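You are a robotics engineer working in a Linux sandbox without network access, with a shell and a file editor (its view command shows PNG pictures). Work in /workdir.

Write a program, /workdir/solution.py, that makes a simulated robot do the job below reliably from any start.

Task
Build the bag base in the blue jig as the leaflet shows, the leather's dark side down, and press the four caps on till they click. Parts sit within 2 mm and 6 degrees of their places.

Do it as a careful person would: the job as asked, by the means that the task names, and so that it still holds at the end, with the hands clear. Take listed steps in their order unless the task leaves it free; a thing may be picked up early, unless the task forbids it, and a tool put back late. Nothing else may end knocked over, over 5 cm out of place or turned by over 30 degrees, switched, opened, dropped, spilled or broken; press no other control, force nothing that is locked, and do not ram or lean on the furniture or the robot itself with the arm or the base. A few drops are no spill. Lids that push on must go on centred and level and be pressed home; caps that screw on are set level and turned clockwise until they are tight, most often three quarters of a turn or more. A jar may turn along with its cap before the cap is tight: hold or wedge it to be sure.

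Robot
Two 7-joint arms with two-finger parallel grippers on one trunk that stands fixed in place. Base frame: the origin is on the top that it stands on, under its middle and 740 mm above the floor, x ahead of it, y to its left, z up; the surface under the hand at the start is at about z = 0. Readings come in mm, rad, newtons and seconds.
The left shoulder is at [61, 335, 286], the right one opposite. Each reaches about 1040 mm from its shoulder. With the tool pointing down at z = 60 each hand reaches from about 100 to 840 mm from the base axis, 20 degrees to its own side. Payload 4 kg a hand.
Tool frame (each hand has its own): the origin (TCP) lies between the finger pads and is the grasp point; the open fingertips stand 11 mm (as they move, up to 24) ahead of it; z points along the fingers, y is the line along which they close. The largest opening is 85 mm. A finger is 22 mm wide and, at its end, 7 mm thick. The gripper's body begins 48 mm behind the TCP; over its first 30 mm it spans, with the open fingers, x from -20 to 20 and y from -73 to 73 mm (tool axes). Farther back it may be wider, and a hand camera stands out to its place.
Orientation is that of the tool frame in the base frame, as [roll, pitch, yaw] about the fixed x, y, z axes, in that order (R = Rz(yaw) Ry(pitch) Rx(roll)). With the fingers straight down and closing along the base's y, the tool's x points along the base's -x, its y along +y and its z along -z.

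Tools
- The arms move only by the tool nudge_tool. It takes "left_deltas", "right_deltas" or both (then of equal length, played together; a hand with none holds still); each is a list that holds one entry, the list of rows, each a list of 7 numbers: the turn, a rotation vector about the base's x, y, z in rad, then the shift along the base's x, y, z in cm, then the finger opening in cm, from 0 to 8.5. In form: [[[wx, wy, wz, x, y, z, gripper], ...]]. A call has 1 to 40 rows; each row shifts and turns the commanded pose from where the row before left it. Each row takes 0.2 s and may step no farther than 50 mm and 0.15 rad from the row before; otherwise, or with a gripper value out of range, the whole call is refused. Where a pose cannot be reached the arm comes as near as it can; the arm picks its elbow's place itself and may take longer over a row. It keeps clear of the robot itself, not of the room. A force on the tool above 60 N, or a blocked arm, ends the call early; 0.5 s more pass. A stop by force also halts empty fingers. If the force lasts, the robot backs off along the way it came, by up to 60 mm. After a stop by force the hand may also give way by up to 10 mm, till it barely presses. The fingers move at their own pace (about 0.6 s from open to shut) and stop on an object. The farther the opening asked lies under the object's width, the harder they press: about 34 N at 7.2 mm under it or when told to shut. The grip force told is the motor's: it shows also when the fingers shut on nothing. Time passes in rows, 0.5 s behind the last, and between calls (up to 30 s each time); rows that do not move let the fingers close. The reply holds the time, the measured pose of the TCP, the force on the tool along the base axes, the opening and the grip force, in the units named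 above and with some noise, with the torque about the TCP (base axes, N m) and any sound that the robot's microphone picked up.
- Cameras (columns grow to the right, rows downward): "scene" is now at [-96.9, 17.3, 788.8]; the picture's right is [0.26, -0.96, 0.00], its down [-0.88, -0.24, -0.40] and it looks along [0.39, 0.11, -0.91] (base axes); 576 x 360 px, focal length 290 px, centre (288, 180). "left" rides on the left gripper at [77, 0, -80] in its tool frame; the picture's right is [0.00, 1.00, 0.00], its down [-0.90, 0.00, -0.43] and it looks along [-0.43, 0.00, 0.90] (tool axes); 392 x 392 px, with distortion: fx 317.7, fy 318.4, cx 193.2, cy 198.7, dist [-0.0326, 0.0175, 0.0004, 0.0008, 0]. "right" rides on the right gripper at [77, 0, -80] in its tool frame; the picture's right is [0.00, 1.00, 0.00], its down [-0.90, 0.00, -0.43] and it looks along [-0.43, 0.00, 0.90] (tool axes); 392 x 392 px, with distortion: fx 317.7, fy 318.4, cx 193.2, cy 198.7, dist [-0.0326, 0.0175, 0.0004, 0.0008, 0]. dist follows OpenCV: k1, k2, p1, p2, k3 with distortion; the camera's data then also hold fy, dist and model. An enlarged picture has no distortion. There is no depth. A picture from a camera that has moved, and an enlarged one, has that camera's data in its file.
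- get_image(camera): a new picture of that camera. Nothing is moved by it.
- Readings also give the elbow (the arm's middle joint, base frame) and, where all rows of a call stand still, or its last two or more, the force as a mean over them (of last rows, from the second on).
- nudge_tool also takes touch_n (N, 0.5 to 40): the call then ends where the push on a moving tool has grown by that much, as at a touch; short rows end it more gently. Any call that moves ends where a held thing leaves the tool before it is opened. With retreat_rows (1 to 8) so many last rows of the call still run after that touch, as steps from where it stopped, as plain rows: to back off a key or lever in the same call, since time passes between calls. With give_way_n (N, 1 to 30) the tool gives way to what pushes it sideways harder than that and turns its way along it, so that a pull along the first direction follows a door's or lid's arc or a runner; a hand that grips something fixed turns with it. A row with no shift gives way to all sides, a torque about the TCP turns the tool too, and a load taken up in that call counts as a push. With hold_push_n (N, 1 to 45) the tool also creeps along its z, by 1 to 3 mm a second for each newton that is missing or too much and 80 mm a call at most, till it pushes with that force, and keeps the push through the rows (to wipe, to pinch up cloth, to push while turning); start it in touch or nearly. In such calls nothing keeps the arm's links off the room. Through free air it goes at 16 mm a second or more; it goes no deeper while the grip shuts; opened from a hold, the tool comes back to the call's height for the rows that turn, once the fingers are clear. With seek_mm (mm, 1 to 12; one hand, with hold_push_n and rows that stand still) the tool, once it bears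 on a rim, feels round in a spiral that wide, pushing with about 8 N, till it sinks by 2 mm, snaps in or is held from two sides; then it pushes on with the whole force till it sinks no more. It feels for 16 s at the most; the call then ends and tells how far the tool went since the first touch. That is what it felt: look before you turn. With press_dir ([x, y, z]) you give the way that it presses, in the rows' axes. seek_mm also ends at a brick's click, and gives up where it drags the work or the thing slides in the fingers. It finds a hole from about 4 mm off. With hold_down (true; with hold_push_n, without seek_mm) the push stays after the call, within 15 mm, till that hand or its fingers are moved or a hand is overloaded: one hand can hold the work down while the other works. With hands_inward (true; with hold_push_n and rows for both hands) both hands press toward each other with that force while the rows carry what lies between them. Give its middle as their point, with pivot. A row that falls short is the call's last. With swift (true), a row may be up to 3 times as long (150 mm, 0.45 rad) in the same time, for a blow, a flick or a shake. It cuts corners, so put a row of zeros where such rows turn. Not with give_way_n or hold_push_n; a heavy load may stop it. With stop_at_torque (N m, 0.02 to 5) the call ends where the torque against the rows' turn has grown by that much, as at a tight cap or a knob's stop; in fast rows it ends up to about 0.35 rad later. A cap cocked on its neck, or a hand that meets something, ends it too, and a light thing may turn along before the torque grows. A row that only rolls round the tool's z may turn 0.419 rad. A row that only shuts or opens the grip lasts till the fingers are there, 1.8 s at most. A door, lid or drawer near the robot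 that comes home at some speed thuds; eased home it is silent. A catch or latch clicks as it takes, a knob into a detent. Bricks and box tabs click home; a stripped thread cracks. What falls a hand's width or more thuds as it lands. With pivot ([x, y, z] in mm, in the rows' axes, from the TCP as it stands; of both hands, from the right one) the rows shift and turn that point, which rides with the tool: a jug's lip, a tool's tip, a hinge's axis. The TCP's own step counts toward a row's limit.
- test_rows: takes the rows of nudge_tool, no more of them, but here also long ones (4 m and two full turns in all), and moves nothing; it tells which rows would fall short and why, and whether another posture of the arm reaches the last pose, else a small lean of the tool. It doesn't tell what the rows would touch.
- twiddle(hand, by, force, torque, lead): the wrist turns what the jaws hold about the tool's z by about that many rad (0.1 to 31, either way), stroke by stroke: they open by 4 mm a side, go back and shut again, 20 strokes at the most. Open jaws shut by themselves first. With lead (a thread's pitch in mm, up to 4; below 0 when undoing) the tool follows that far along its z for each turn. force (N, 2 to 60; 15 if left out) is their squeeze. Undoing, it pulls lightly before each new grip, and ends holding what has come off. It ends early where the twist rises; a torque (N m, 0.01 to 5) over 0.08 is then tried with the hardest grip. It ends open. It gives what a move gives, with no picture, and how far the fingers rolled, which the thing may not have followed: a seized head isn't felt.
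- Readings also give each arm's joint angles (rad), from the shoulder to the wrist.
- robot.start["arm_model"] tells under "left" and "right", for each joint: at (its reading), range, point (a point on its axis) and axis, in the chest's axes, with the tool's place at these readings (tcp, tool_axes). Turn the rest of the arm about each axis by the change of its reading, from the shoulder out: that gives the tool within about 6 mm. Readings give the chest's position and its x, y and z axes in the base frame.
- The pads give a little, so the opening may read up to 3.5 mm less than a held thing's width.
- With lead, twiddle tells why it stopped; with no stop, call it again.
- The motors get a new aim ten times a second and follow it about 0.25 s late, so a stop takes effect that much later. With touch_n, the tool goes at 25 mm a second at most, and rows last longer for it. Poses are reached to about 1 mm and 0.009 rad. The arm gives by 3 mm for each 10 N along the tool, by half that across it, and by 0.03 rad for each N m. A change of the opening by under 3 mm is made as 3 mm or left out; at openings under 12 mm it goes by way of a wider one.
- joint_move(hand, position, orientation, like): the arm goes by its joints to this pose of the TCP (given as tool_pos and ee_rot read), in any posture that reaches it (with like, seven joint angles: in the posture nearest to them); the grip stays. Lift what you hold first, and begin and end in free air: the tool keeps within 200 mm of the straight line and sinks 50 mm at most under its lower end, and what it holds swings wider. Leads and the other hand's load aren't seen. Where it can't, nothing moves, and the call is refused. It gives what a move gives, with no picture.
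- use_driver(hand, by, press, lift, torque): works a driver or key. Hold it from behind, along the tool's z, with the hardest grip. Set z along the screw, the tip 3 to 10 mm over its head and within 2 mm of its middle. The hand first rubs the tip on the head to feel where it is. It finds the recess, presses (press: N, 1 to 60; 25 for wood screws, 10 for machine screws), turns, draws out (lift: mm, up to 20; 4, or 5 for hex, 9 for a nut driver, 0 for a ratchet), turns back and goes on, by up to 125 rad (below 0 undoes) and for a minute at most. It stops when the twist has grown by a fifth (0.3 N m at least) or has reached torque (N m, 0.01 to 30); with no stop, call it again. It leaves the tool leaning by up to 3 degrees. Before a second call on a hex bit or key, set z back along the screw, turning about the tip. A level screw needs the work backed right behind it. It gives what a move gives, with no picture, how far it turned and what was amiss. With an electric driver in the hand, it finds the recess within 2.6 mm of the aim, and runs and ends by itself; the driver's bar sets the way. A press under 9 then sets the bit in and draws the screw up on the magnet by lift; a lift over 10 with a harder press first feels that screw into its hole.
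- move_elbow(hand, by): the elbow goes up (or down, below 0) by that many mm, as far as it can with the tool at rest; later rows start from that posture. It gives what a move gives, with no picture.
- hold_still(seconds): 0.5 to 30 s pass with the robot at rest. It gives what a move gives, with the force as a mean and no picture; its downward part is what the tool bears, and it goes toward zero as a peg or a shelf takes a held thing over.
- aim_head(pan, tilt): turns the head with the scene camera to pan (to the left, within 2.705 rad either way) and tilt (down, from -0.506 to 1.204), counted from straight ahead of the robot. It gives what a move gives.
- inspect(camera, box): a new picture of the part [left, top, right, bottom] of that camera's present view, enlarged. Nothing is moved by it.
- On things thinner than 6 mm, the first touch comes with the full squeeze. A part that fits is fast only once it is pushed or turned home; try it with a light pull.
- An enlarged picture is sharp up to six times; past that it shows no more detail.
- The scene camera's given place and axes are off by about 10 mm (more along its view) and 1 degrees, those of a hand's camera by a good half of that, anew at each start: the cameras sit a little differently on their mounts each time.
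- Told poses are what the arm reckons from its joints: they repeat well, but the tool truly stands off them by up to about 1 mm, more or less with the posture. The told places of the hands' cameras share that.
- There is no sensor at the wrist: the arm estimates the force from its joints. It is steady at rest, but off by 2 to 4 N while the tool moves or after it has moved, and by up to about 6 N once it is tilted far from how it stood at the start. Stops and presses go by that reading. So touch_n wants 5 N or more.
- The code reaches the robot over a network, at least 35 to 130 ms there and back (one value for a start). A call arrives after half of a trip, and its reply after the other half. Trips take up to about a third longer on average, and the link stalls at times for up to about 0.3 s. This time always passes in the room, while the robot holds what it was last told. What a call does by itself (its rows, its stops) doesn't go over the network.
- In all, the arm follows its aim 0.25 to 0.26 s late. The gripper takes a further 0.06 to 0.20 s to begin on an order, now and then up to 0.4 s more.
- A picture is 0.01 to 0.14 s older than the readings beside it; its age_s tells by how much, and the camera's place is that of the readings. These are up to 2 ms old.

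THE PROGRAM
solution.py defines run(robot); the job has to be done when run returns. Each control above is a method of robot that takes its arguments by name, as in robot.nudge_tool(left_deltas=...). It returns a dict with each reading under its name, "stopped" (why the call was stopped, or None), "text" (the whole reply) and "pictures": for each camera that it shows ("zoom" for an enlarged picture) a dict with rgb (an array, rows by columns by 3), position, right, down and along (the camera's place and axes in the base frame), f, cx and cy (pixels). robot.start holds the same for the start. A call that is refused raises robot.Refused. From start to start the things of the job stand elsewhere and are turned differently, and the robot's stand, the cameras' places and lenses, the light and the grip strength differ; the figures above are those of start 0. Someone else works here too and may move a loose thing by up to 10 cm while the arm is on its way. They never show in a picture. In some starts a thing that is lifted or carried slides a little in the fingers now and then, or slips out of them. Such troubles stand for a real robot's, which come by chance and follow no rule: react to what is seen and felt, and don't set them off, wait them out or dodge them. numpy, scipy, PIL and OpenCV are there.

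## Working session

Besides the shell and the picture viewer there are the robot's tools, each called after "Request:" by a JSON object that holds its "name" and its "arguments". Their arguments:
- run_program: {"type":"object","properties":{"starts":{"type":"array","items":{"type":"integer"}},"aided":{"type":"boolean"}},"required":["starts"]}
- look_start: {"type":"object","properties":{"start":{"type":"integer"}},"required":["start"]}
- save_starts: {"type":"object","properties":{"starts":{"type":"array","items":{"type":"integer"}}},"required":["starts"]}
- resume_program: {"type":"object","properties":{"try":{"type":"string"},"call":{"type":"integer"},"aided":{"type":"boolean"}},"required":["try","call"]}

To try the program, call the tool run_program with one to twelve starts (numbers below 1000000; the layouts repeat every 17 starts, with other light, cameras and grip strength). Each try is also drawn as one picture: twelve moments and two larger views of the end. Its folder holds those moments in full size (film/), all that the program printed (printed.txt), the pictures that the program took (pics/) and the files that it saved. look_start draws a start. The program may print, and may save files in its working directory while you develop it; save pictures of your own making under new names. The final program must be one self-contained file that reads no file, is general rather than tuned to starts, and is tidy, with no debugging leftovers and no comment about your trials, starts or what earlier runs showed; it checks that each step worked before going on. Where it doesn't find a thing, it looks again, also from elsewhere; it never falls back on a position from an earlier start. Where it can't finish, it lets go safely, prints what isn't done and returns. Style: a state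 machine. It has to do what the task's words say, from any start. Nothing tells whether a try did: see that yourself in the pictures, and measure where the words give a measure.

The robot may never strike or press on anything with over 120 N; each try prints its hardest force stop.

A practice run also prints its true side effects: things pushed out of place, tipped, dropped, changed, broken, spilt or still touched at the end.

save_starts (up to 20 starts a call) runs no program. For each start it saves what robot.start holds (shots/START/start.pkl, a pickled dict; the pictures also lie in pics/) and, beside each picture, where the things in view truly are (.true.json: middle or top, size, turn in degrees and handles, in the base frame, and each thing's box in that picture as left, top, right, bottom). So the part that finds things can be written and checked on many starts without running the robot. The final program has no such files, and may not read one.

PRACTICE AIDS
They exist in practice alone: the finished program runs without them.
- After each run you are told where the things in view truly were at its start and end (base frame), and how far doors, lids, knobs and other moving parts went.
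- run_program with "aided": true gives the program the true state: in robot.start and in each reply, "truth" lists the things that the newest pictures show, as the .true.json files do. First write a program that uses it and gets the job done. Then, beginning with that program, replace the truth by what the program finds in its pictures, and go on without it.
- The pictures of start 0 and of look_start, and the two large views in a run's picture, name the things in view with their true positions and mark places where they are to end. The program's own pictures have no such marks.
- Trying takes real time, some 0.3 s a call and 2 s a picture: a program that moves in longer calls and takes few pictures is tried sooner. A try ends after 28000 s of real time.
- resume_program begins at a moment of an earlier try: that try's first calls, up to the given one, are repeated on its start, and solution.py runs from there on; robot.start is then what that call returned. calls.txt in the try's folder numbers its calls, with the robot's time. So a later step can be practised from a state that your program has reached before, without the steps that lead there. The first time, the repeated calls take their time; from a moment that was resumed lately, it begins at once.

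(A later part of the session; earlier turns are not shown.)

```bash
cd /workdir && cat src/24_fit.py src/30_arm.py
```

```text
# ---------------------------------------------------------------- measuring things finely

@dataclass
class Outline:
    """Points on a thing's upper edges, in its own frame, with counterclockwise tangents.

    `walls` marks the points that have a low wall beneath them. `contrast` weighs the
    colours' change outward across the edge; None takes any change.
    """
    points: np.ndarray
    tangents: np.ndarray
    walls: np.ndarray
    contrast: tuple = None

    def __add__(self, other):
        return Outline(np.vstack([self.points, other.points]), np.vstack([self.tangents, other.tangents]),
                       np.append(self.walls, other.walls), self.contrast)

    def only(self, chosen):
        return Outline(self.points[chosen], self.tangents[chosen], self.walls[chosen], self.contrast)

    def distinct(self, picture, frame):
        """The points in view, but for those whose wall shows and doubles the edge."""
        facing = np.sum((frame.inner(picture.camera.p) - self.points) * np.cross(self.tangents, UP), axis=1) > 0
        return self.only(picture.shows(frame.outer(self.points), 4) & ~(facing & self.walls))

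    def seen(self, picture, frame):
        """The points' pixels and outward directions in the picture."""
        pixels = picture.project(frame.outer(self.points))
        along = unit(picture.project(frame.outer(self.points + 0.1 * self.tangents)) - pixels)
        return pixels, along[:, ::-1] * [-1, 1]

    def slopes(self, picture):
        if self.contrast is None:
            return picture.slopes
        return [(slope @ np.float32(self.contrast))[..., None] for slope in picture.slopes]

    def strength(self, slopes):
        return np.linalg.norm(slopes, axis=-1) if self.contrast is None else slopes[..., 0]


def circles(middles, radius, contrast=None, count=48):
    angles = np.arange(count) * 2 * np.pi / count
    points = (np.reshape(middles, (-1, 1, 3)) + radius * heading(angles)).reshape(-1, 3)
    return Outline(points, np.resize(heading(angles + np.pi / 2), points.shape), np.full(len(points), False), contrast)


class Drum(Outline):
    """The outline of a cap in any position: its rims and its bore where they show, and its flanks."""

    def distinct(self, picture, frame):
        eye = unit(frame.inner(picture.camera.p) + UP * CAP_HEIGHT / 2)
        outline = circles(-UP * CAP_HEIGHT, BORE_RADIUS, count=24).only(np.full(24, eye[2] < -0.2))
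        for z, radius, face in ((0.0, CAP_CROWN_RADIUS, 1), (-CAP_HEIGHT, CAP_RADIUS, -1)):
            rim = circles(UP * z, radius)
            outline += rim.only((rim.points[:, :2] @ eye[:2] > 0) | (face * eye[2] > 0.1))
        if abs(eye[2]) < 0.9:
            across, steps = unit(np.cross(eye, UP)) * CAP_RADIUS, np.arange(1.5, CAP_HEIGHT - 0.5, 0.8)[:, None]
            for side in (1, -1):
                outline += Outline(side * across - UP * steps, UP + 0 * steps, np.full(len(steps), False))
        return outline.distinct(picture, frame)

    def slopes(self, picture):
        return picture.sharp_slopes


def panel_outline():
    """The holes and the straight edges of a panel, from the middle of its upper face."""
    outline = circles(PATTERN, HOLE_RADIUS, count=24)
    for quarter in range(4):
        outward, along = heading(quarter * np.pi / 2), heading((quarter + 1) * np.pi / 2)
        distance, half = PANEL_SIZE[quarter % 2] / 2, PANEL_SIZE[1 - quarter % 2] / 2 - PANEL_CORNER
        steps = np.arange(-half, half, 2.5)[:, None]
        outline += Outline(outward * distance + along * steps, along + 0 * steps, np.full(len(steps), True))
    return outline


POCKET = circles(np.zeros(3), POCKET_RADIUS, contrast=(-0.5, 0.0, 1.0))
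POCKET_PAIR = circles(PATTERN[:2] * [0, 1, 0], POCKET_RADIUS, POCKET.contrast)
HEAD = circles(np.zeros(3), HEAD_RADIUS)
PIN_TIP = circles(np.zeros(3), PIN_TIP_RADIUS, contrast=(0.0, -1.0, 0.0), count=32)
CROWN = circles(np.zeros(3), CAP_CROWN_RADIUS)
UNDERSIDE = circles(np.zeros(3), CAP_RADIUS) + circles(np.zeros(3), BORE_RADIUS, count=32)
DRUM = Drum(CROWN.points, CROWN.tangents, CROWN.walls)
PANEL = panel_outline()


def match(picture, frame, outline, reach):
    """The frame, shifted in its plane by up to `reach`, at which the picture shows the outline best, and a score."""
    scale = picture.pixels_per_mm(frame.p)
    shrink = min(1.0, 4.0 / scale)
    span = int(reach * scale * shrink) + 1
    slopes = [np.atleast_3d(cv2.resize(s, None, fx=shrink, fy=shrink, interpolation=cv2.INTER_AREA))
              for s in outline.slopes(picture)]
    soft = 2 * np.median(np.hypot(*slopes)) + 0.5
    damping = np.sqrt((slopes[0] ** 2 + slopes[1] ** 2).sum(-1, keepdims=True)) + 2 * soft
    across, down = (np.pad(s / damping, ((2 * span,) * 2, (2 * span,) * 2, (0, 0))) for s in slopes)
    pixels, normals = outline.distinct(picture, frame).seen(picture, frame)
    score = np.zeros((2 * span + 1,) * 2, np.float32)
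    for (x, y), (nx, ny) in zip(np.rint((pixels + 0.5) * shrink - 0.5).astype(int) + span, np.float32(normals)):
        window = np.s_[max(y, 0):y + 2 * span + 1, max(x, 0):x + 2 * span + 1]
        if across[window].shape[:2] == score.shape:
            strength = outline.strength(across[window] * nx + down[window] * ny)
            score += strength * np.abs(strength)
    shift = (np.array(cv2.minMaxLoc(score)[3]) - span) / shrink
    return Frame(picture.on_plane(picture.project(frame.p) + shift, frame.p[2]), frame.R), float(score.max())


def trace(picture, frame, outline, width):
    """Looks across each point of the outline for the strongest edge within `width`.

    Gives the points in view, the edges' pixels, their normals, and which edges run the outline's way.
    """
    outline = outline.distinct(picture, frame)
    if not len(outline.points):
        return outline.points, np.zeros((0, 2)), np.zeros((0, 2)), np.zeros(0, bool)
    pixels, normals = outline.seen(picture, frame)
    steps = np.linspace(-1, 1, 33) * max(width * picture.pixels_per_mm(frame.p), 2.5)
    grid = np.float32(pixels[:, None] + steps[:, None] * normals[:, None])
    across, down = (np.atleast_3d(cv2.remap(s, grid[..., 0], grid[..., 1], cv2.INTER_CUBIC))
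                    for s in outline.slopes(picture))
    nx, ny = normals.T[..., None, None]
    strength = outline.strength(across * nx + down * ny)
    each, best = np.arange(len(pixels)), np.argmax(strength[:, 1:-1], axis=1) + 1
    before, peak, after = (strength[each, best + k] for k in (-1, 0, 1))
    between = np.clip((after - before) / (2 * np.maximum(2 * peak - before - after, 1e-6)), -1, 1)
    offsets = steps[best] + between * (steps[1] - steps[0])
    aligned = peak > 2 * np.abs(outline.strength(down * nx - across * ny)[each, best])
    return outline.points, pixels + offsets[:, None] * normals, normals, aligned


def fit(pictures, frame, outline, free, widths=(1.5, 0.7, 0.6)):
    """Fits the outline to the pictures' edges; `free` names the ways it may move, from "xyzuvw" (shifts, turns).

    Gives the frame and the share of the outline that the pictures bear out.
    """
    axes = np.diag([1, 1, 1] + [1 / np.abs(outline.points).max()] * 3)[["xyzuvw".index(way) for way in free]]
    slacks = [max(0.2 * picture.pixels_per_mm(frame.p), 0.8) for picture in pictures]

    def misses(step):
        moved = frame.moved(step @ axes)
        return np.concatenate([np.sum((picture.project(moved.outer(points)) - edges) * normals, -1) / slack
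                               for picture, slack, (points, edges, normals, _) in zip(pictures, slacks, traces)])

    for width in widths:
        traces = [trace(picture, frame, outline, width) for picture in pictures]
        aligned = np.concatenate([traced[3] for traced in traces])
        if aligned.sum() < 12:
            return frame, 0.0
        step = least_squares(lambda s: np.append(misses(s)[aligned], 0.1 * s), np.zeros(len(free)),
                             loss="cauchy", f_scale=max(0.6, width / 2), max_nfev=30).x
        support = float(np.mean(aligned & (np.abs(misses(step)) < 1)))
        frame = frame.moved(step @ axes)
    return frame, support


def best_supported(fits):
    return max(fits, key=lambda found: found[1])


def locate(picture, frame, outline, reach, free="xy"):
    return fit([picture], match(picture, frame, outline, reach)[0], outline, free)


def locate_circle(picture, point, outline, reach):
    """As locate, for a level circle at a known height, which may look a little larger or smaller than it is."""
    frame, support = locate(picture, Frame.level(point), outline, reach, "xyz")
    return Frame.level(picture.on_plane(picture.project(frame.p), point[2])), support


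def pattern_frame(places):
    """The level frame that lays the hole pattern best on these four places."""
    middle = np.mean(places, axis=0)
    turn = np.sum(((places - middle) @ [1, 1j, 0]) * (PATTERN @ [1, -1j, 0]))
    return Frame.level(middle, np.angle(turn))


def calibrate_camera(sights, jig, error):
    """Finds a hand camera's error and the jig's frame from sights (picture, pocket's number, pixel)."""
    def misses(x):
        pockets = Frame.level((x[6], x[7], JIG_TOP), x[8]).outer(PATTERN)
        for picture, _, _ in sights:
            picture.camera = picture.told.moved(x[:6])
        return np.concatenate([x[:3] / 4 / len(sights), x[3:6] * 120 / len(sights)]
                              + [picture.project(pockets[k]) - pixel for picture, k, pixel in sights])

    x = least_squares(misses, [*error, *jig.p[:2], jig.yaw], loss="soft_l1", f_scale=0.4, x_scale="jac").x
    return x[:6], Frame.level((x[6], x[7], JIG_TOP), x[8]), float(np.std(misses(x)[6:]))


def axis_frame(point, yaw, tilt):
    """The frame of a round part whose axis is tilted from upright toward the heading `yaw`."""
    return Frame(np.array(point, float), Rotation.from_euler("ZY", [yaw, tilt]).as_matrix())


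def border_of(picture, mask, near, reach):
    """Pixels along the outer borders of the mask's patches that lie within reach of this point, or None."""
    scale = picture.pixels_per_mm(near)
    lines = [line[:, 0] for line in cv2.findContours(np.uint8(mask), cv2.RETR_EXTERNAL, cv2.CHAIN_APPROX_NONE)[0]
             if cv2.contourArea(line) > (reach * scale) ** 2 / 40
             and np.linalg.norm(line[:, 0].mean(0) - picture.project(near)) < reach * scale]
    if not lines:
        return None
    border = np.vstack(lines)
    return border[::len(border) // 150 + 1]


def outside(picture, border, frame, shapes):
    """How far (mm) each of the border's pixels lies outside the silhouette of these convex shapes."""
    ways = heading(np.arange(360) * np.pi / 180)[:, :2].T
    beyond = [np.max(border @ ways - np.max(picture.project(frame.outer(shape)) @ ways, axis=0), axis=1)
              for shape in shapes]
    return np.min(beyond, axis=0) / picture.pixels_per_mm(frame.p)


def fit_brass(pictures, near):
    """Lays a foot's silhouette, at any tilt, on the brass near this point. Gives its frame and the support."""
    rim = heading(np.arange(24) * np.pi / 12)
    head = np.vstack([rim * HEAD_RADIUS, rim * HEAD_RADIUS - UP * (HEAD_HEIGHT - 1), rim * 6.6 - UP * HEAD_HEIGHT])
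    pin = np.vstack([rim * PIN_RADIUS, rim * PIN_RADIUS + UP * (PIN_LENGTH - 2.5), rim + UP * PIN_LENGTH])
    borders = []
    for picture in pictures:
        colours = cv2.GaussianBlur(picture.rgb, (0, 0), 1)
        brass, yellow = likeness(picture, colours, "foot") > 0.5, picture.tints(colours)[1]
        close = cv2.distanceTransform(np.uint8(~brass), cv2.DIST_L2, 3) < 4 * picture.pixels_per_mm(near)
        mirroring = close & (yellow > np.median(yellow) + 0.5)  # faces that mirror what the foot lies on
        borders.append(border_of(picture, brass | mirroring, near, 18))
        if borders[-1] is None:
            return None, 0.0

    def misses(x):
        frame = axis_frame(x[:3], x[3], x[4])
        return np.concatenate([outside(*view, frame, (head, pin)) for view in zip(pictures, borders)])

    starts = [(yaw, np.pi / 2) for yaw in np.arange(8) * np.pi / 4] + [(0.0, 0.1)]
    most = np.array([np.inf] * 4 + [2.1])  # a foot cannot stand on its pin
    best = min((least_squares(misses, [*near, *start], bounds=(-most, most), loss="soft_l1", f_scale=0.4, max_nfev=25,
                              x_scale=[1, 1, 1, 0.1, 0.1]) for start in starts), key=lambda found: found.cost)
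    return axis_frame(best.x[:3], *best.x[3:]), float(np.mean(np.abs(best.fun) < 0.7))


def fit_colour(picture, kind, slab):
    """Lays a panel's silhouette, at any tilt, on its colour in the picture. Gives its frame and the support."""
    mask = np.uint8(likeness(picture, cv2.GaussianBlur(picture.rgb, (0, 0), 1), kind) > 0.3)
    border = border_of(picture, cv2.morphologyEx(mask, cv2.MORPH_OPEN, np.ones((5, 5))), slab.p, 42)
    if border is None:
        return None, 0.0
    places = picture.on_plane(border, slab.p[2])
    border, places = border[picture.shows(places, 4)], places[picture.shows(places, 4)]
    weights = np.where(np.abs(slab.inner(places)[:, 0]) > 70, 1.0, 0.3)  # the ends tell most about the tilt
    rim = heading(np.arange(24) * np.pi / 12 + 0.01)
    face = rim * PANEL_CORNER + np.sign(rim) * [*(PANEL_SIZE / 2 - PANEL_CORNER), 0]
    body = np.vstack([face, face - UP * PANELS[kind]])

    def misses(step):
        return weights * (outside(picture, border, slab.moved(step), [body]) + 0.5 / picture.pixels_per_mm(slab.p))

    best = min((least_squares(misses, [0, 0, 5, roll, 0, 0], loss="soft_l1", f_scale=0.5, max_nfev=40,
                              x_scale=[1, 1, 1, 0.04, 0.01, 0.01]) for roll in (0.0, 0.5, -0.5, 1.0, -1.0)),
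               key=lambda found: found.cost)
    return slab.moved(best.x), float(np.mean(np.abs(best.fun) < 1))


def measure_panel(picture, kind, slab):
    """A loose panel's frame (in the middle of its upper face), or None."""
    flat, _ = fit([picture], slab, PANEL, "xyzw", widths=(5.0, 2.5, 1.5))
    frame, support = fit([picture], flat, PANEL, "xyzuvw")
    if support < 0.78:
        patch, share = fit_colour(picture, kind, slab)
        if share > max(support, 0.6):
            return patch
    return frame if support > 0.55 else None


def match_in_space(pictures, near, outline, heights):
    """Finds a level circle in two pictures taken from different places; it is likely at one of these heights."""
    first, _ = match(pictures[0], Frame.level(near), outline, 10)
    ray = pictures[0].rays(pictures[0].project(first.p))

    def guess(z):
        return Frame.level(first.p + ray * (z - first.p[2]) / ray[2])

    frame, support = best_supported(fit(pictures, guess(z), outline, "xyz") for z in np.arange(5.0, 58.0, 2.0))
    likely = min(heights, key=lambda z: abs(z - frame.p[2]))
    return fit(pictures, guess(likely), outline, "xy")[0] if abs(likely - frame.p[2]) < 2 else frame, support


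def measure_foot(pictures, near):
    """A foot's frame (on its axis, where the pin leaves the head), or None."""
    rough, share = fit_brass(pictures, near)
    if rough is None:
        return None
    if rough.tilt < 0.2:
        frame, support = match_in_space(pictures, rough.p, HEAD, SURFACES + HEAD_HEIGHT)
        if support > 0.6:
            return frame
    return rough if share > 0.6 else None


def crossing(pictures, points):
    """The point nearest to the rays from each picture's camera through its point."""
    rays = [unit(point - picture.camera.p) for picture, point in zip(pictures, points)]
    across = [np.eye(3) - np.outer(ray, ray) for ray in rays]
    return np.linalg.solve(sum(across), sum(a @ point for a, point in zip(across, points)))


def fit_drum(pictures, near):
    """Lays a tilted or lying cap's outline on two pictures. Gives its frame and the support."""
    guesses = []
    for tilt, yaw in product((0.5, 1.5, 1.9, np.pi - 0.5), np.arange(24) * np.pi / 12):
        frame = axis_frame(near, yaw, tilt).moved([0, 0, CAP_HEIGHT / 2, 0, 0, 0])
        frames, scores = zip(*(match(picture, frame, DRUM, 14) for picture in pictures))
        guesses.append((sum(scores), Frame(crossing(pictures, [found.p for found in frames]), frame.R)))
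    guesses.sort(key=lambda guess: -guess[0])
    ways = [way for _, frame in guesses[:10] for way in (frame, frame.moved([0, 0, -CAP_HEIGHT, np.pi, 0, 0]))]
    return best_supported(fit(pictures, way, DRUM, "xyzuv", widths=(1.0, 0.7, 0.6)) for way in ways)


def measure_cap(pictures, near):
    """A cap's frame (in the middle of its crown), or None."""
    surfaces = np.array([0.0, BOARD_TOP, STACK_TOPS[-1]])
    upright, support = match_in_space(pictures, near, CROWN, surfaces + CAP_HEIGHT)
    face, share = match_in_space(pictures, near, UNDERSIDE, surfaces + CAP_HEIGHT + CAP_DOME)
    found = [(upright, support), (axis_frame(face.p - UP * CAP_HEIGHT, 0.0, np.pi), share)]
    if max(support, share) < 0.7:
        found.append(fit_drum(pictures, near))
    frame, support = best_supported(found)
    return frame if support > 0.5 else None


# ---------------------------------------------------------------- robot

class Camera:
    """Takes enlarged pictures of chosen places."""

    def __init__(self, robot, name):
        self.robot = robot
        self.name = name
        self.lens = robot.start["pictures"][name]
        self.error = np.zeros(6)
        self.wood = np.ones(3)

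    def picture(self, told, points=None):
        """A picture of these points (or of the whole view) by the camera at its told place."""
        view = Picture(self.lens, told, self.error)
        low, high = np.zeros(2), view.size.astype(float)
        if points is not None:
            pixels = view.project(np.reshape(points, (-1, 3)))
            span = np.clip(np.max(np.ptp(pixels, axis=0) / view.size), 1 / 6, 1) * view.size
            low = np.clip((pixels.min(0) + pixels.max(0) - span) / 2, 0, view.size - span)
            high = low + span
        reply = self.robot.inspect(camera=self.name, box=[int(round(v)) for v in (*low, *high)])
        return Picture(reply["pictures"]["zoom"], told, self.error, self.wood)

    def balance(self, pictures, jig, margin=30.0):
        """Take the board's colour in these pictures as the one that all colours are counted from."""
        self.wood = learn_wood(pictures, jig, margin)
        for picture in pictures:
            picture.wood = self.wood


class Arm:
    """One arm with its gripper and camera. Heights are over the table as this arm feels it."""

    def __init__(self, robot, name):
        self.robot = robot
        self.name = name
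        self.side = 1 if name == "left" else -1
        self.camera = Camera(robot, name)
        self.reply = robot.start
        self.gap = 85.0
        self.table = 0.0
        self.clicked = False  # set when the microphone picks up a click
        self.calibrated = False
        self.parked = self.has_parked = False
        self.shoulder = np.array(robot.start["arm_model"][name]["point"][1]) + robot.start["chest position"]
        self.aim = hand_pose(self.frame, 0.0)
        self.mount = self.frame.inverse().times(told_camera(self.camera.lens))

    # -- readings

    def reading(self, key):
        return self.reply[f"{self.name}_{key}"]

    @property
    def frame(self):
        axes = Rotation.from_euler("xyz", self.reading("ee_rot")).as_matrix()
        return Frame(np.array(self.reading("tool_pos")) + FINGERTIP * axes[:, 2] - UP * self.table, axes)

    @property
    def pose(self):
        return hand_pose(self.frame, self.aim[3])

    @property
    def opening(self):
        return self.reading("finger_gap")

    @property
    def lens_place(self):
        """The camera's true place in the hand."""
        return self.mount.moved(self.camera.error)

    def rest(self):
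        self.reply = self.robot.hold_still(seconds=0.5)

    def look(self, points=None):
        """A picture whose camera is placed by the hand's own reading, so that both agree."""
        self.rest()
        picture = self.camera.picture(self.frame.times(self.mount), points)
        for side in (1, -1):
            picture.hide(self.frame.outer(finger_points(self.opening, side)))
        return picture

    # -- reach

    def bearing(self, point):
        return float(np.arctan2(point[1] - self.shoulder[1], point[0] - self.shoulder[0]))

    def wound(self, point, yaw):
        """The same yaw, in the turn that the wrist's last joint can take at this point."""
        middle = self.bearing(point) + self.side * np.pi
        return middle + wrap(yaw - middle)

    def comfort(self, target):
        """How far (mm) the arm stays from the ends of its reach, and the hand from the robot's own posts."""
        spine = hand_frame(target).outer(HAND_SPINE)
        distance = np.linalg.norm(spine[-1] - self.shoulder)
        posts = (((0, 0), 75.0), (self.shoulder[:2], 115.0), (self.shoulder[:2] * [1, -1], 130.0))
        room = min(np.linalg.norm(spine[:, :2] - post, axis=1).min() - radius for post, radius in posts)
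        return min(distance - WRIST_REACH[0], WRIST_REACH[1] - distance, room)

    def reaches(self, *path):
        rows = self.rows(path, step=150.0, turn=0.6)
        text = self.robot.test_rows(**{f"{self.name}_deltas": [rows]})["text"]
        return "fall short" not in text

    # -- moves

    def steps(self, path, step, turn=0.13):
        """The poses along a path, in steps no longer than these."""
        poses = [self.aim]
        for target in path:
            start = poses[-1]
            swing = np.abs(target[3:] - start[3:])
            length = np.linalg.norm(target[:3] - start[:3]) + FINGERTIP * swing[1:].sum()
            count = int(max(np.ceil(length / step), np.ceil(np.linalg.norm(swing) / turn), len(poses) == 1))
            poses += [start + (target - start) * (k + 1) / count for k in range(count)]
        return poses

    def rows(self, path, step, turn=0.13):
        frames = [hand_frame(p).moved([0, 0, -FINGERTIP, 0, 0, 0]) for p in self.steps(path, step, turn)]
        return [[*Rotation.from_matrix(b.R @ a.R.T).as_rotvec().tolist(), *((b.p - a.p) / 10).tolist(), self.gap / 10]
                for a, b in zip(frames, frames[1:])]

    def still(self, count):
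        return [[0, 0, 0, 0, 0, 0, self.gap / 10]] * count

    def play(self, rows, **options):
        """Run the rows. Gives why they were stopped, or None."""
        self.parked = False
        for first in range(0, len(rows), 40):
            self.reply = self.robot.nudge_tool(**{f"{self.name}_deltas": [rows[first:first + 40]]}, **options)
            self.clicked |= any(sound in str(self.reply.get("heard")) for sound in ("snap", "click"))
            if self.reply["stopped"]:
                return self.reply["stopped"]
        return None

    def move(self, *path, step=30.0, slack=3.0):
        """Go through free air along these poses, to within `slack` of the last."""
        for way in (path, path[-1:]):
            stopped = self.play(self.rows(way, step))
            self.aim = path[-1].copy()
            miss = np.abs((self.pose - self.aim) * [1, 1, 1, 120, 120, 120]).max()
            if stopped or miss > 3:
                self.aim = self.pose
            if stopped:
                raise Setback(f"the {self.name} arm was stopped: {stopped}")
            if miss <= slack:
                return
        raise Setback(f"the {self.name} arm fell short")

    def feel(self, target, force, step):
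        """Go slowly to this pose, or to a touch on the way. Tells whether it touched."""
        stopped = self.play(self.rows([target], step), touch_n=force)
        self.aim = np.where(target != self.aim, self.pose, self.aim) if stopped else target.copy()
        if stopped and "as much as was asked" not in stopped:
            self.aim = self.pose
            raise Setback(f"the {self.name} arm was stopped: {stopped}")
        return bool(stopped)

    def lower(self, z, force=7.0, step=2.5):
        """Go straight down to this height, or to a touch. Tells whether it touched."""
        return self.feel(pose(at_height(self.aim, z), *self.aim[3:]), force, step)

    def push(self, force):
        """Press straight down with this force."""
        self.lower(self.aim[2] - force * 0.8, force, step=1.0)

    def feel_way_in(self):
        """With the held part on a rim, feel round for the hole. Tells whether it is in."""
        stopped = self.play(self.still(5), hold_push_n=10.0, seek_mm=4.0)
        self.aim = self.pose
        return bool(stopped) and "it sank" in stopped

    def settle(self, target, tolerance=0.3):
        """Come down on a pose again and again, correcting the aim, till the reading agrees."""
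        offset = np.zeros(6)
        for attempt in range(7):
            self.move(raised(target + offset, 3) + [0, 0, 0, 0.03 * (attempt > 0), 0, 0], target + offset, step=12.0)
            miss = self.pose - target
            if np.hypot(miss[0], miss[1]) < tolerance + 0.03 * attempt and abs(miss[3]) < 0.004:
                return
            offset -= miss * (1.0 if attempt == 0 else 0.6)

    def grip(self, gap):
        self.gap = float(gap)
        self.play(self.still(3))

    def rise(self, z, step=20.0):
        """Go straight up to this height, if lower."""
        if self.aim[2] < z:
            self.move(pose(at_height(self.aim, z), *self.aim[3:]), step=step)

    def route(self, target):
        """The way to a pose: up to the travelling height, across, and down. It turns where there is room."""
        distance, turn = level_distance(self.aim, target), np.abs(target[3:] - self.aim[3:]).max()
        if distance < 20 and turn < 0.6 and self.aim[2] > 55:
            return [pose(at_height(target, max(self.aim[2], target[2])), *target[3:]), target]
        start, end = (pose(at_height(p, max(p[2], TRAVEL_HEIGHT)), *p[3:]) for p in (self.aim, target))
        if distance < 120 and turn < 0.6:
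            return [start, end, target]
        between = [pose((ROOMY, np.clip(p[1], -ROOMY, ROOMY), p[2]), *p[3:]) for p in (start, end) if p[0] < ROOMY - 20]
        return [start, *between, end, target]

    def lift_elbow(self):
        """Where the elbow leans out toward the room, bring it back up over the arm."""
        elbow = np.array(self.reading("elbow")) - self.shoulder
        along = unit(wrist_of(self.aim) - self.shoulder)
        out, up = elbow - along * (elbow @ along), unit(UP - along * along[2])
        way = np.linalg.norm(out) * up - out
        if way[2] > 4 and self.side * way[1] < 0 and self.side * elbow[1] > -150:
            with suppress(self.robot.Refused):
                self.reply = self.robot.move_elbow(hand=self.name, by=float(way[2] + 5))

    def travel(self, target, *beyond, step=30.0):
        """Go along the route in legs, minding the elbow before each."""
        poses = self.steps([*self.route(target), *beyond], step)
        gone = np.cumsum(np.linalg.norm(np.diff([wrist_of(p)[:2] for p in poses], axis=0), axis=1))
        legs = np.floor(gone / (gone[-1] + 1) * np.ceil(gone[-1] / 130))
        for leg in np.unique(legs):
            self.lift_elbow()
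            self.move(*np.array(poses[1:])[legs == leg], step=step + 1, slack=20.0)

    def view(self, point, yaw, distance):
        """The upright pose from which the camera has this point in the middle of its picture."""
        yaw = self.wound(point, yaw)
        lens = hand_frame(pose(np.zeros(3), yaw)).times(self.lens_place)
        return pose(point - lens.outer([0, 0, distance]), yaw)

    def come_out(self):
        if self.parked:
            self.move(pose(GATES[self.name], self.side * np.pi / 2), step=45.0)

    def park(self):
        """Stand high at the arm's own side with the elbow up, clear of the other arm and of the view."""
        if self.parked:
            return
        home = pose(PARKS[self.name], self.side * np.pi / 2)
        gate = pose(GATES[self.name], home[3])
        if self.has_parked and self.reaches(*self.route(gate), home):
            self.travel(gate, home, step=45.0)
        else:
            with suppress(Setback):
                self.rise(OVERVIEW_HEIGHT)
        tcp = hand_frame(home).moved([0, 0, -FINGERTIP, 0, 0, 0])
        bearing = self.side * self.bearing(home)
        like = [-bearing, 0.2, 0.0, 1.2, 0.0, 1.7, np.pi / 2 + bearing]
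        self.reply = self.robot.joint_move(hand=self.name, position=(tcp.p + UP * self.table).tolist(), like=like,
                                           orientation=Rotation.from_matrix(tcp.R).as_euler("xyz").tolist())
        self.aim = home
        self.parked = self.has_parked = True
```

```bash
cd /workdir && sed -n 1,420p src/40_build.py
```

```text
# ---------------------------------------------------------------- the job

OPENINGS = {"foot": 14.0, "cap": 24.0, "panel": 68.0}  # on the way down to a part, and to let it go
WIDTHS = {"foot": 2 * PIN_RADIUS, "cap": 2 * CAP_RADIUS, "panel": PANEL_SIZE[1]}
SQUEEZES = {"foot": 0.0, "cap": 0.0, "panel": 50.0}
UNDERSIDES = {"foot": HEAD_HEIGHT, "cap": CAP_HEIGHT, **PANELS}  # below the origin of a part's frame
AIM_SHIFTS = ((0, 0), (0, 0), (1.2, 0), (-1.2, 0), (0, 1.2), (0, -1.2))  # for the first try and after each miss
UPRIGHT = 0.2  # a foot or cap that is tilted more is first stood up
BLOCKED = 20.0  # the cost of a grasp that leaves a finger no room
PASSING_LEAN = np.pi / 4  # of both hands, to the panel that passes between them
PASSING_OFFSET = -76.0  # where along it the giving hand holds it


def shape_of(kind):
    return "panel" if kind in PANELS else kind


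def on_rack(panel):
    return panel.tilt < 0.04 and 1 < panel.p[2] - RAIL_TOP < 5.5


@dataclass
class Held:
    kind: str
    frame: Frame  # the part in the hand
    misses: int = 0
    setbacks: int = 0

    @property
    def lean(self):
        """The hand's lean at which the part is upright."""
        return float(np.arctan2(self.frame.R[0, 2], -self.frame.R[2, 2]))

    def centre(self):
        """The fingers, as they shut, draw the part to their middle and set it square to their pads."""
        self.frame = Frame(self.frame.p * [1, 0, 1], DOWN @ Rotation.from_euler("y", -self.lean).as_matrix())

    def carried_to(self, point, yaw, pitch=0.0):
        """The hand's pose that brings the part to this point, at this yaw, upright or pitched."""
        return hand_pose(axis_frame(point, yaw, pitch).times(self.frame.inverse()), yaw)


class Builder:
    """The state machine. Each state is a method that gives the next one, or raises a Setback."""

    def __init__(self, robot):
        self.robot = robot
        self.troubles = (Setback, robot.Refused, ValueError, cv2.error)
        self.arms = [Arm(robot, "left"), Arm(robot, "right")]
        self.arm = self.arms[0]  # the one at work
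        self.scene = Camera(robot, "scene")
        self.jig = None  # the middle of its top, x along it
        self.sightings = {}  # kind: rough frames of the loose ones, likeliest first
        self.in_vain = []  # (kind, point) of the sightings where no part was found
        self.rack = []  # the panels' places on the rails
        self.stands = []  # boxes round the rails and the pegs
        self.bare = []  # points of the board where nothing lies
        self.feet = [False] * 4
        self.layers = 0
        self.caps = [False] * 4
        self.sighted = False  # whether the pins have been measured for the next panel
        self.held = None
        self.balked = None  # the part's frame, where the last grasp did not work
        self.stuck = 0  # setbacks since a part was last fitted
        self.chance = np.random.default_rng(0)

    def run(self):
        state = self.survey
        for _ in range(MOST_STEPS):
            try:
                state = state()
            except self.troubles as setback:
                print(f"Setback: {setback}")
                self.stuck += 1
                state = self.recover
            if state is None:
                return
            if self.stuck > MOST_SETBACKS_A_PART:
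                break
        self.give_up()

    @property
    def wanted(self):
        """The kind of part that the leaflet asks for next."""
        if not all(self.feet):
            return "foot"
        return list(PANELS)[self.layers] if self.layers < len(PANELS) else "cap"

    @property
    def fitting(self):
        """The state that fits the held part."""
        return {"foot": self.fit_foot, "panel": self.fit_panel, "cap": self.fit_cap}[shape_of(self.held.kind)]

    # -- what is known of the table

    def over_jig(self, z):
        return Frame.level(at_height(self.jig.p, z), self.jig.yaw)

    def places(self, z):
        """The four pockets' axes, at this height."""
        return self.over_jig(z).outer(PATTERN)

    def take_jig(self, frame):
        """Note the jig's new place, keeping its pockets' numbers."""
        self.jig = Frame.level(at_height(frame.p, JIG_TOP), self.jig.yaw + wrap(frame.yaw - self.jig.yaw, np.pi))

    def loose_panels(self):
        return [panel for kind in list(PANELS)[self.layers:] for panel in self.sightings.get(kind, [])]

    def boxes(self, but_near=None):
        """What the hand has to keep clear of."""
        boxes = [(Frame.level(at_height(foot.p, 33.0)), 9.0) for foot in self.sightings["foot"]]
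        boxes += [(Frame.level(pin), 4.0) for pin, filled in zip(self.places(PIN_TOP + 3), self.feet) if filled]
        boxes += [(panel, PANEL_SIZE / 2) for panel in self.loose_panels()] + self.stands
        boxes += [(self.over_jig(JIG_TOP - 4), JIG_SIZE / 2), (self.jig, JIG_SIZE / 2 - 9)]
        if self.layers:
            boxes.append((self.over_jig(STACK_TOPS[self.layers]), PANEL_SIZE / 2))
        return [box for box in boxes if but_near is None or level_distance(box[0].p, but_near) > 14]

    def ranked(self, kind, spots):
        """Frames at the spots (score, point), one for each; those that were looked at in vain come later."""
        def promise(spot):
            return spot[0] * 0.75 ** sum(was == kind and level_distance(spot[1], point) < 12 for was, point in self.in_vain)

        frames = []
        for _, point in sorted(spots, key=promise, reverse=True):
            if all(level_distance(point, other.p) > 12 for other in frames):
                frames.append(Frame.level(point))
        return frames

    def note_loose_parts(self, views, half):
        """From views (picture, its middle) of the table, note where the parts lie that are not on the jig."""
        pictures = [picture for picture, _ in views]
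        for kind in list(PANELS)[self.layers:]:
            panel = find_slab(pictures, kind, (*WORK_MIDDLE, 24.0), WORK_HALF)
            self.sightings[kind] = [panel] if panel else []
        covered = [(self.jig, JIG_SIZE / 2 - 5)]
        posts = [(0.0, 0.0), *(arm.shoulder for arm in self.arms)]
        for kind, slabs in (("foot", covered), ("cap", covered + [(p, PANEL_SIZE / 2 + 14) for p in self.loose_panels()])):
            spots = [spot for picture, middle in views for spot in find_small(picture, kind, middle, half)]
            self.sightings[kind] = self.ranked(kind, [
                (score, point) for score, point in spots
                if clearance(point[None], slabs) > 0 and np.all(np.abs(point[:2] - WORK_MIDDLE) < WORK_HALF)
                and all(level_distance(point, post) > POST_RADIUS for post in posts)])

    # -- choosing poses

    def use(self, arm):
        for other in self.arms:
            if other is not arm:
                other.park()
        self.arm = arm
        arm.come_out()

    def strain(self, arm, path):
        """How ill a path suits an arm. Setbacks add chance, so that another way gets tried."""
        comfort = min(arm.comfort(target) for target in path)
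        twist = max(abs(target[3] - arm.bearing(target) - arm.side * np.pi) for target in path)
        return (max(0.0, 15 - comfort) / 10 + 10 * max(0.0, twist - 2.7) + 0.1 * abs(path[0][3] - arm.aim[3])
                + 1.0 * (arm is not self.arm) + self.chance.uniform(0, np.clip(self.stuck - 1, 0, 4)))

    def choose(self, options):
        """Takes the cheapest of the options (cost, arm, path) that is in reach; gives its path."""
        ranked = sorted(options, key=lambda option: option[0] + self.strain(*option[1:]))
        for batch in (ranked[:15], ranked[15:90]):
            for arm in dict.fromkeys(option[1] for option in batch):
                self.use(arm)
                for _, _, path in [option for option in batch if option[1] is arm]:
                    if arm.reaches(*arm.route(path[0]), *path[1:]):
                        return path
        raise Setback("no way to reach it")

    def jig_yaws(self, across):
        """The two yaws of the hand with its camera along the jig or across it, each with a cost."""
        usual = 0.0 if across else self.arm.side * np.pi / 2
        nearest = usual + wrap(self.jig.yaw + across * np.pi / 2 - usual, np.pi)
        return [(cost, self.arm.wound(self.jig.p, nearest + turn)) for cost, turn in ((0.0, 0.0), (5.0, np.pi))]

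    def small_grasps(self, arm, kind, part):
        """Ways (cost, pose) to take a foot by its pin, or a cap by its sides."""
        slant, all_round = np.sin(part.tilt), np.arange(12) * np.pi / 6
        if part.tilt < UPRIGHT:
            leans = (0.0, 0.2, -0.2, 0.4, -0.4) if kind == "foot" else (0.0, 0.2, -0.2)
            ways = [(12 * lean ** 2, yaw, lean, 0.0, 0.0) for yaw in all_round for lean in leans]
        elif slant < UPRIGHT:
            ways = [(0.0, yaw, -0.3, 0.0, 0.0) for yaw in all_round]
        else:
            along = np.arctan2(-part.R[1, 2], -part.R[0, 2])
            ways = [(5 * abs(turn) + 3 * abs(lean + 0.05) + 12 * abs(roll) + 2 * back, along + turn + back, lean, roll, turn)
                    for turn, lean, roll, back in product((0.0, 0.2, -0.2, 0.4, -0.4), (0.0, -0.2, 0.2, -0.4, 0.4),
                                                          (0.0, 0.25, -0.25), (0.0, np.pi))]
        points, boxes = hand_points(OPENINGS[kind]), self.boxes(but_near=part.p)
        grasps = []
        for cost, yaw, lean, roll, turn in ways:
            if kind == "foot":
                tips = part.outer([0, 0, 3.0 + 9.5 * slant + 9 * abs(turn)]) - UP * 5 * slant ** 2
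            else:
                tips = part.outer([0, 0, -CAP_HEIGHT / 2])
                tips[2] -= (CAP_RADIUS - 2.5) * slant + (CAP_HEIGHT / 2 - 2.0) * abs(np.cos(part.tilt))
            grasp = pose(tips + UP * 8 * abs(lean), arm.wound(tips, yaw), lean, roll)
            grasps.append((cost + max(0.0, 6 - clearance(hand_frame(grasp).outer(points), boxes)), grasp))
        return grasps

    def panel_grasps(self, arm, kind, part, offsets=(0.0, 28.0, -28.0, 73.0, -73.0), leans=(0.0, 0.2, -0.2)):
        """Ways (cost, pose) to take a panel across its width; one that lies amiss is taken deeper."""
        points, boxes = np.vstack([hand_points(OPENINGS["panel"]), hand_points(WIDTHS["panel"])]), self.boxes()
        depth = PANELS[kind] + (2.5 if on_rack(part) else 7.0)
        ways = []
        for offset, turn, lean in product(offsets, (0.0, np.pi), leans):
            tips = part.outer([offset * np.cos(turn), 0, 5 * abs(lean) - depth - finger_rise(WIDTHS["panel"])])
            hand = Frame(tips, part.R @ Rotation.from_euler("ZY", [turn, lean]).as_matrix() @ DOWN)
            grasp = hand_pose(hand, arm.wound(tips, part.yaw + turn))
            lift = lift_over(hand.outer(points), boxes)
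            cost = abs(offset) / 50 + 5 * abs(lean) + 0.3 * abs(grasp[3] - arm.side * np.pi / 2) + 0.3 * lift
            ways.append((cost + BLOCKED * (lift > depth - 2.5), raised(grasp, lift)))
        return ways

    def passing_grasps(self, arm, kind, part):
        """The way to take a panel that is to be turned over: by its far end, leaning toward the jig."""
        return [(cost, grasp) for cost, grasp in self.panel_grasps(arm, kind, part, [PASSING_OFFSET], [PASSING_LEAN])
                if heading(grasp[3]) @ (self.jig.p - part.p) > 0]

    def small_strokes(self, part):
        """Ways (cost, points) for the fingertips to push a foot or a cap to where there is room."""
        middle, boxes = part.outer([0, 0, -4.0]) - UP, self.boxes()
        return [(max(0.0, 6 - clearance(around(middle + 25 * way, 8), boxes))
                 + level_distance(middle + 25 * way, WORK_MIDDLE) / 25, [middle - 28 * way, middle + 2 * way])
                for way in heading(np.arange(12) * np.pi / 6)]

    def panel_strokes(self, panel):
        """Ways (cost, points) to push a panel clear: sideways by an end that stands out, else lengthwise."""
        boxes, strokes = self.boxes(), []
        for end in (1, -1):
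            low = min(panel.outer([end * 90, side * PANEL_SIZE[1] / 2, -6])[2] for side in (1, -1))
            flat = Frame.level(at_height(panel.p, max(low, 0.0)), panel.yaw + (end < 0) * np.pi)

            def crowding(xs, ys):
                rooms = [clearance(flat.outer([[x, y, 4]]), boxes) for x, y in product(xs, ys)]
                return np.mean(20 - np.clip(rooms, 0, 20))

            strokes.append((10 + crowding((-110, -130, -150), (-42, 0, 42)) / 2, flat.outer([[120, 0, 0], [60, 0, 0]])))
            for side in (1, -1):
                uphill = side * flat.R[:, 1] @ -panel.R[:, 2]
                strokes.append((crowding((30, 60, 90), side * np.array([32, 45, 60])) + 30 * max(uphill, 0.0),
                                flat.outer([[80, -side * 47, 0], [80, 0, 0]])))
        return strokes

    def in_line(self, start, end, yaw):
        """Ways (cost, path) to carry the held panel between the rack and the jig, lengthwise past the pins."""
        near, far = sorted((self.jig.inner(start), self.jig.inner(end)), key=lambda point: abs(point[0]))
        first, last = self.held.carried_to(start, self.arm.aim[3]), self.held.carried_to(end, yaw)
        vias = [[np.copysign(max(off, abs(near[0])), far[0]), *near[1:]] for off in (190.0, 150.0, 110.0, 70.0)]
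        return [(0.5 * k, [first, self.held.carried_to(self.jig.outer(via), yaw), last]) for k, via in enumerate(vias)]

    def rack_landings(self):
        """Ways (cost, path) to lay the held panel on a free place of the rack."""
        ways = []
        for place, shift, turn in product(self.rack, (0.0, 25.0, -25.0), (0.0, np.pi)):
            point, yaw = place.outer([shift, 0, 0]), self.arm.wound(place.p, place.yaw + turn)
            down = self.held.carried_to(at_height(point, RAIL_TOP + PANELS[self.held.kind]), yaw)
            crowded = sum(max(0.0, 75 - level_distance(place.p, panel.p)) for panel in self.loose_panels())
            ways += [(cost + crowded + abs(shift) / 25 + abs(yaw - self.arm.aim[3]), [*path, down])
                     for cost, path in self.in_line(at_height(self.part.p, 85.0), at_height(point, 85.0), yaw)]
        return ways

    def board_landings(self):
        """Ways (cost, path) to put the held foot or cap on the bare board, as upright as the hand allows."""
        arm, held = self.arm, self.held
        lean = np.clip(held.lean, -0.4, 1.05)
        points, boxes = hand_points(OPENINGS["cap"]), self.boxes()
        ways = []
        for spot, yaw in product(self.bare, np.arange(4) * np.pi / 2):
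            down = pose(np.zeros(3), arm.wound(spot, yaw), lean)
            down[:3] = spot + UP * UNDERSIDES[held.kind] - hand_frame(down).outer(held.frame.p)
            room = min(clearance(hand_frame(raised(down, 6)).outer(points), boxes), clearance(spot[None], boxes) - 20)
            wrist = wrist_of(down)
            folded = max(0.0, 380 - np.linalg.norm(wrist - arm.shoulder))
            if wrist[0] < WORK_MIDDLE[0] + 80:
                ways.append((max(0.0, 15 - room) + (level_distance(spot, self.jig.p) + 2 * folded) / 100,
                             [pose(at_height(down, TRAVEL_HEIGHT), down[3]), raised(down, 50), down]))
        return ways

    # -- steps that the states share

    def grips(self, kind):
        return -2.5 < self.arm.opening - WIDTHS[shape_of(kind)] < 1.5

    def balked_at(self, part):
        return self.balked is not None and level_distance(part.p, self.balked.p) < 8

    @property
    def part(self):
        """The held part's frame."""
        return self.arm.frame.times(self.held.frame)

    def look_from_above(self, point, half):
        """A picture of this point on the jig from straight above it, and the yaw to work there with."""
        arm, lean = self.arm, self.held.lean if self.held else 0.0
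        options = []
        for (cost, across), turn in product(self.jig_yaws(True), (0.0, 0.4, -0.4)):
            view = pose(np.zeros(3), across + turn, max(lean, 0.0))
            view[:3] = at_height(point - hand_frame(view).outer(arm.lens_place.p) - 8 * heading(view[3]), TRAVEL_HEIGHT)
            options.append((cost + 5 * abs(turn), arm, [view, pose(point + UP * 5, view[3], lean)]))
        view, _ = self.choose(options)
        arm.travel(view)
        return arm.look(around(point, half)), view[3]

    def hover(self, mouth, yaw, height):
        """The pose with the held part's underside this high over the point where it is to go in."""
        shift = np.array([*AIM_SHIFTS[self.held.misses], height + UNDERSIDES[self.held.kind]])
        return self.held.carried_to(mouth + shift, yaw)

    def insert(self, mouth, yaw, height, depth):
        """Lower the held part from this height over the mouth till it touches. Gives how deep it then is."""
        self.arm.settle(self.hover(mouth, yaw, height))
        if not self.arm.lower(self.arm.aim[2] - height - depth - 6, step=1.5):
            raise Setback(f"nothing was felt under the {self.held.kind}")
        return mouth[2] - self.part.p[2] + UNDERSIDES[self.held.kind]

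    def missed(self):
        """The state after the held part did not go in."""
        print(f"The {self.held.kind} did not go in.")
        self.arm.rise(TRAVEL_HEIGHT, step=8.0)
        self.held.misses += 1
        if self.held.misses < len(AIM_SHIFTS):
            return self.fitting
        raise Setback(f"the {self.held.kind} keeps missing its place")

    def let_go(self, gap):
        self.arm.move(raised(self.arm.aim, 0.5))
        self.arm.grip(gap)
        self.held = None
        self.arm.rise(TRAVEL_HEIGHT, step=12.0)

    # -- states: looking

    def survey(self):
        """Park both arms and look over the table with the scene camera."""
        for arm in self.arms[::-1]:
            arm.park()
        self.robot.aim_head(pan=0.0, tilt=1.2)
        told = told_camera(self.robot.get_image(camera="scene")["pictures"]["scene"])
        tiles = [np.array([x, y, 14.0]) for x in (130.0, 390.0) for y in (-370.0, -30.0, 310.0)]
        pictures = [self.scene.picture(told, around(tile, [150, 190, 0])) for tile in tiles]
        if self.jig is None:
            self.scene.balance(pictures, Frame.level((*WORK_MIDDLE, BOARD_TOP), np.pi / 2), 70.0)
        jig = find_slab(pictures, "jig", (*WORK_MIDDLE, 24.0), WORK_HALF)
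        if jig is None:
            raise Setback("the jig is not in sight")
        if self.jig is None:
            self.jig = jig
            self.scene.balance(pictures, jig)
        self.take_jig(jig)
        self.note_loose_parts(list(zip(pictures, tiles)), (170.0, 230.0))
        if not any(arm.calibrated for arm in self.arms):
            self.rack = self.loose_panels()
            self.stands = [(panel.moved([along, 0, -3, 0, 0, 0]), (6.0, 44.0))
                           for panel in self.rack for along in (RAIL_OFFSET, -RAIL_OFFSET)]
            self.stands += [(Frame.level(at_height(cap.p, 24.0)), 9.0) for cap in self.sightings["cap"][:4]]
        wood, points = likeness_plan(pictures, "board", (*WORK_MIDDLE, BOARD_TOP), WORK_HALF, 0.5)
        room = cv2.distanceTransform(np.uint8(cv2.blur(wood, (3, 3)) > 0.4), cv2.DIST_L2, 3) * 2
        self.bare = list(points[::10, ::10][room[::10, ::10] > 35])
        return self.inspect if all(arm.calibrated for arm in self.arms) else self.calibrate

    def calibrate(self):
        """Find how a hand's camera truly sits, from the empty pockets, and feel the jig's height."""
        arm = next(arm for arm in self.arms[::-1] if not arm.calibrated)
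        self.use(arm)
        along = self.jig_yaws(False)[0][1]
        arm.gap = 85.0
        arm.travel(arm.view(self.jig.p, along, 270.0))
        pictures, seen_before = [arm.look()], self.jig
        arm.camera.balance(pictures, self.jig)
        jig = find_slab(pictures, "jig", at_height(self.jig.p, 24.0), 180.0)
        if jig is None or level_distance(jig.p, seen_before.p) > 40:
            raise Setback("the jig is not where it was seen")
        self.take_jig(jig)
        arm.gap = 0.0
        arm.travel(pose(self.jig.p + UP * 8, along))
        if not arm.lower(JIG_TOP - 7, step=1.0) or abs(arm.pose[2] - JIG_TOP) > 3:
            raise Setback("the jig's top is not where it should be")
        arm.table += arm.pose[2] - JIG_TOP
        arm.aim = arm.pose
        arm.rise(JIG_TOP + 15)
        arm.gap = 85.0
        sights, error = [], np.zeros(6)
        for turn, shift in ((0.0, 50.0), (0.0, -50.0), (1.0, 0.0), (-np.pi / 2, -50.0), (-np.pi / 2, 50.0), (-0.8, 0.0)):
            view = arm.view(self.jig.outer([0, shift, 0]), along + arm.side * turn, 195.0)
            if not arm.reaches(*arm.route(view)):
                continue
            arm.travel(view)
            picture = arm.look(self.jig.outer(PATTERN * [1.35, 2.7, 1]))
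            picture.camera = picture.told.moved(error)
            pairs = [match(picture, self.jig.moved([x, 0, 0, 0, 0, 0]), POCKET_PAIR, 24)[0] for x in PATTERN[::2, 0]]
            for k, place in enumerate(PATTERN * [0, 1, 0]):
                pocket, support = locate_circle(picture, pairs[k // 2].outer(place), POCKET, 6)
                if support > 0.6:
                    sights.append((picture, k, picture.project(pocket.p)))
            if len(sights) < 3:
                raise Setback("the pockets are not seen")
            error, self.jig, scatter = calibrate_camera(sights, self.jig, error)
        if len(sights) < 14 or scatter > 0.8:
            raise Setback("the views of the pockets do not agree")
        arm.camera.error = error
        arm.camera.balance([arm.look()], self.jig)
        arm.calibrated = True
        if all(arm.calibrated for arm in self.arms):
            return self.inspect
        self.correct_scene(self.jig.p - seen_before.p)
        return self.calibrate

    def correct_scene(self, shift):
        """Bring the scene camera, and what it has shown, in line with the hands."""
        told = told_camera(self.robot.get_image(camera="scene")["pictures"]["scene"])
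        self.scene.error = np.append(shift @ told.R, np.zeros(3))
        for frame in [*sum(self.sightings.values(), []), *(top for top, _ in self.stands)]:
            frame.p = frame.p + shift
        self.bare = [point + shift for point in self.bare]

    def sweep(self):
```

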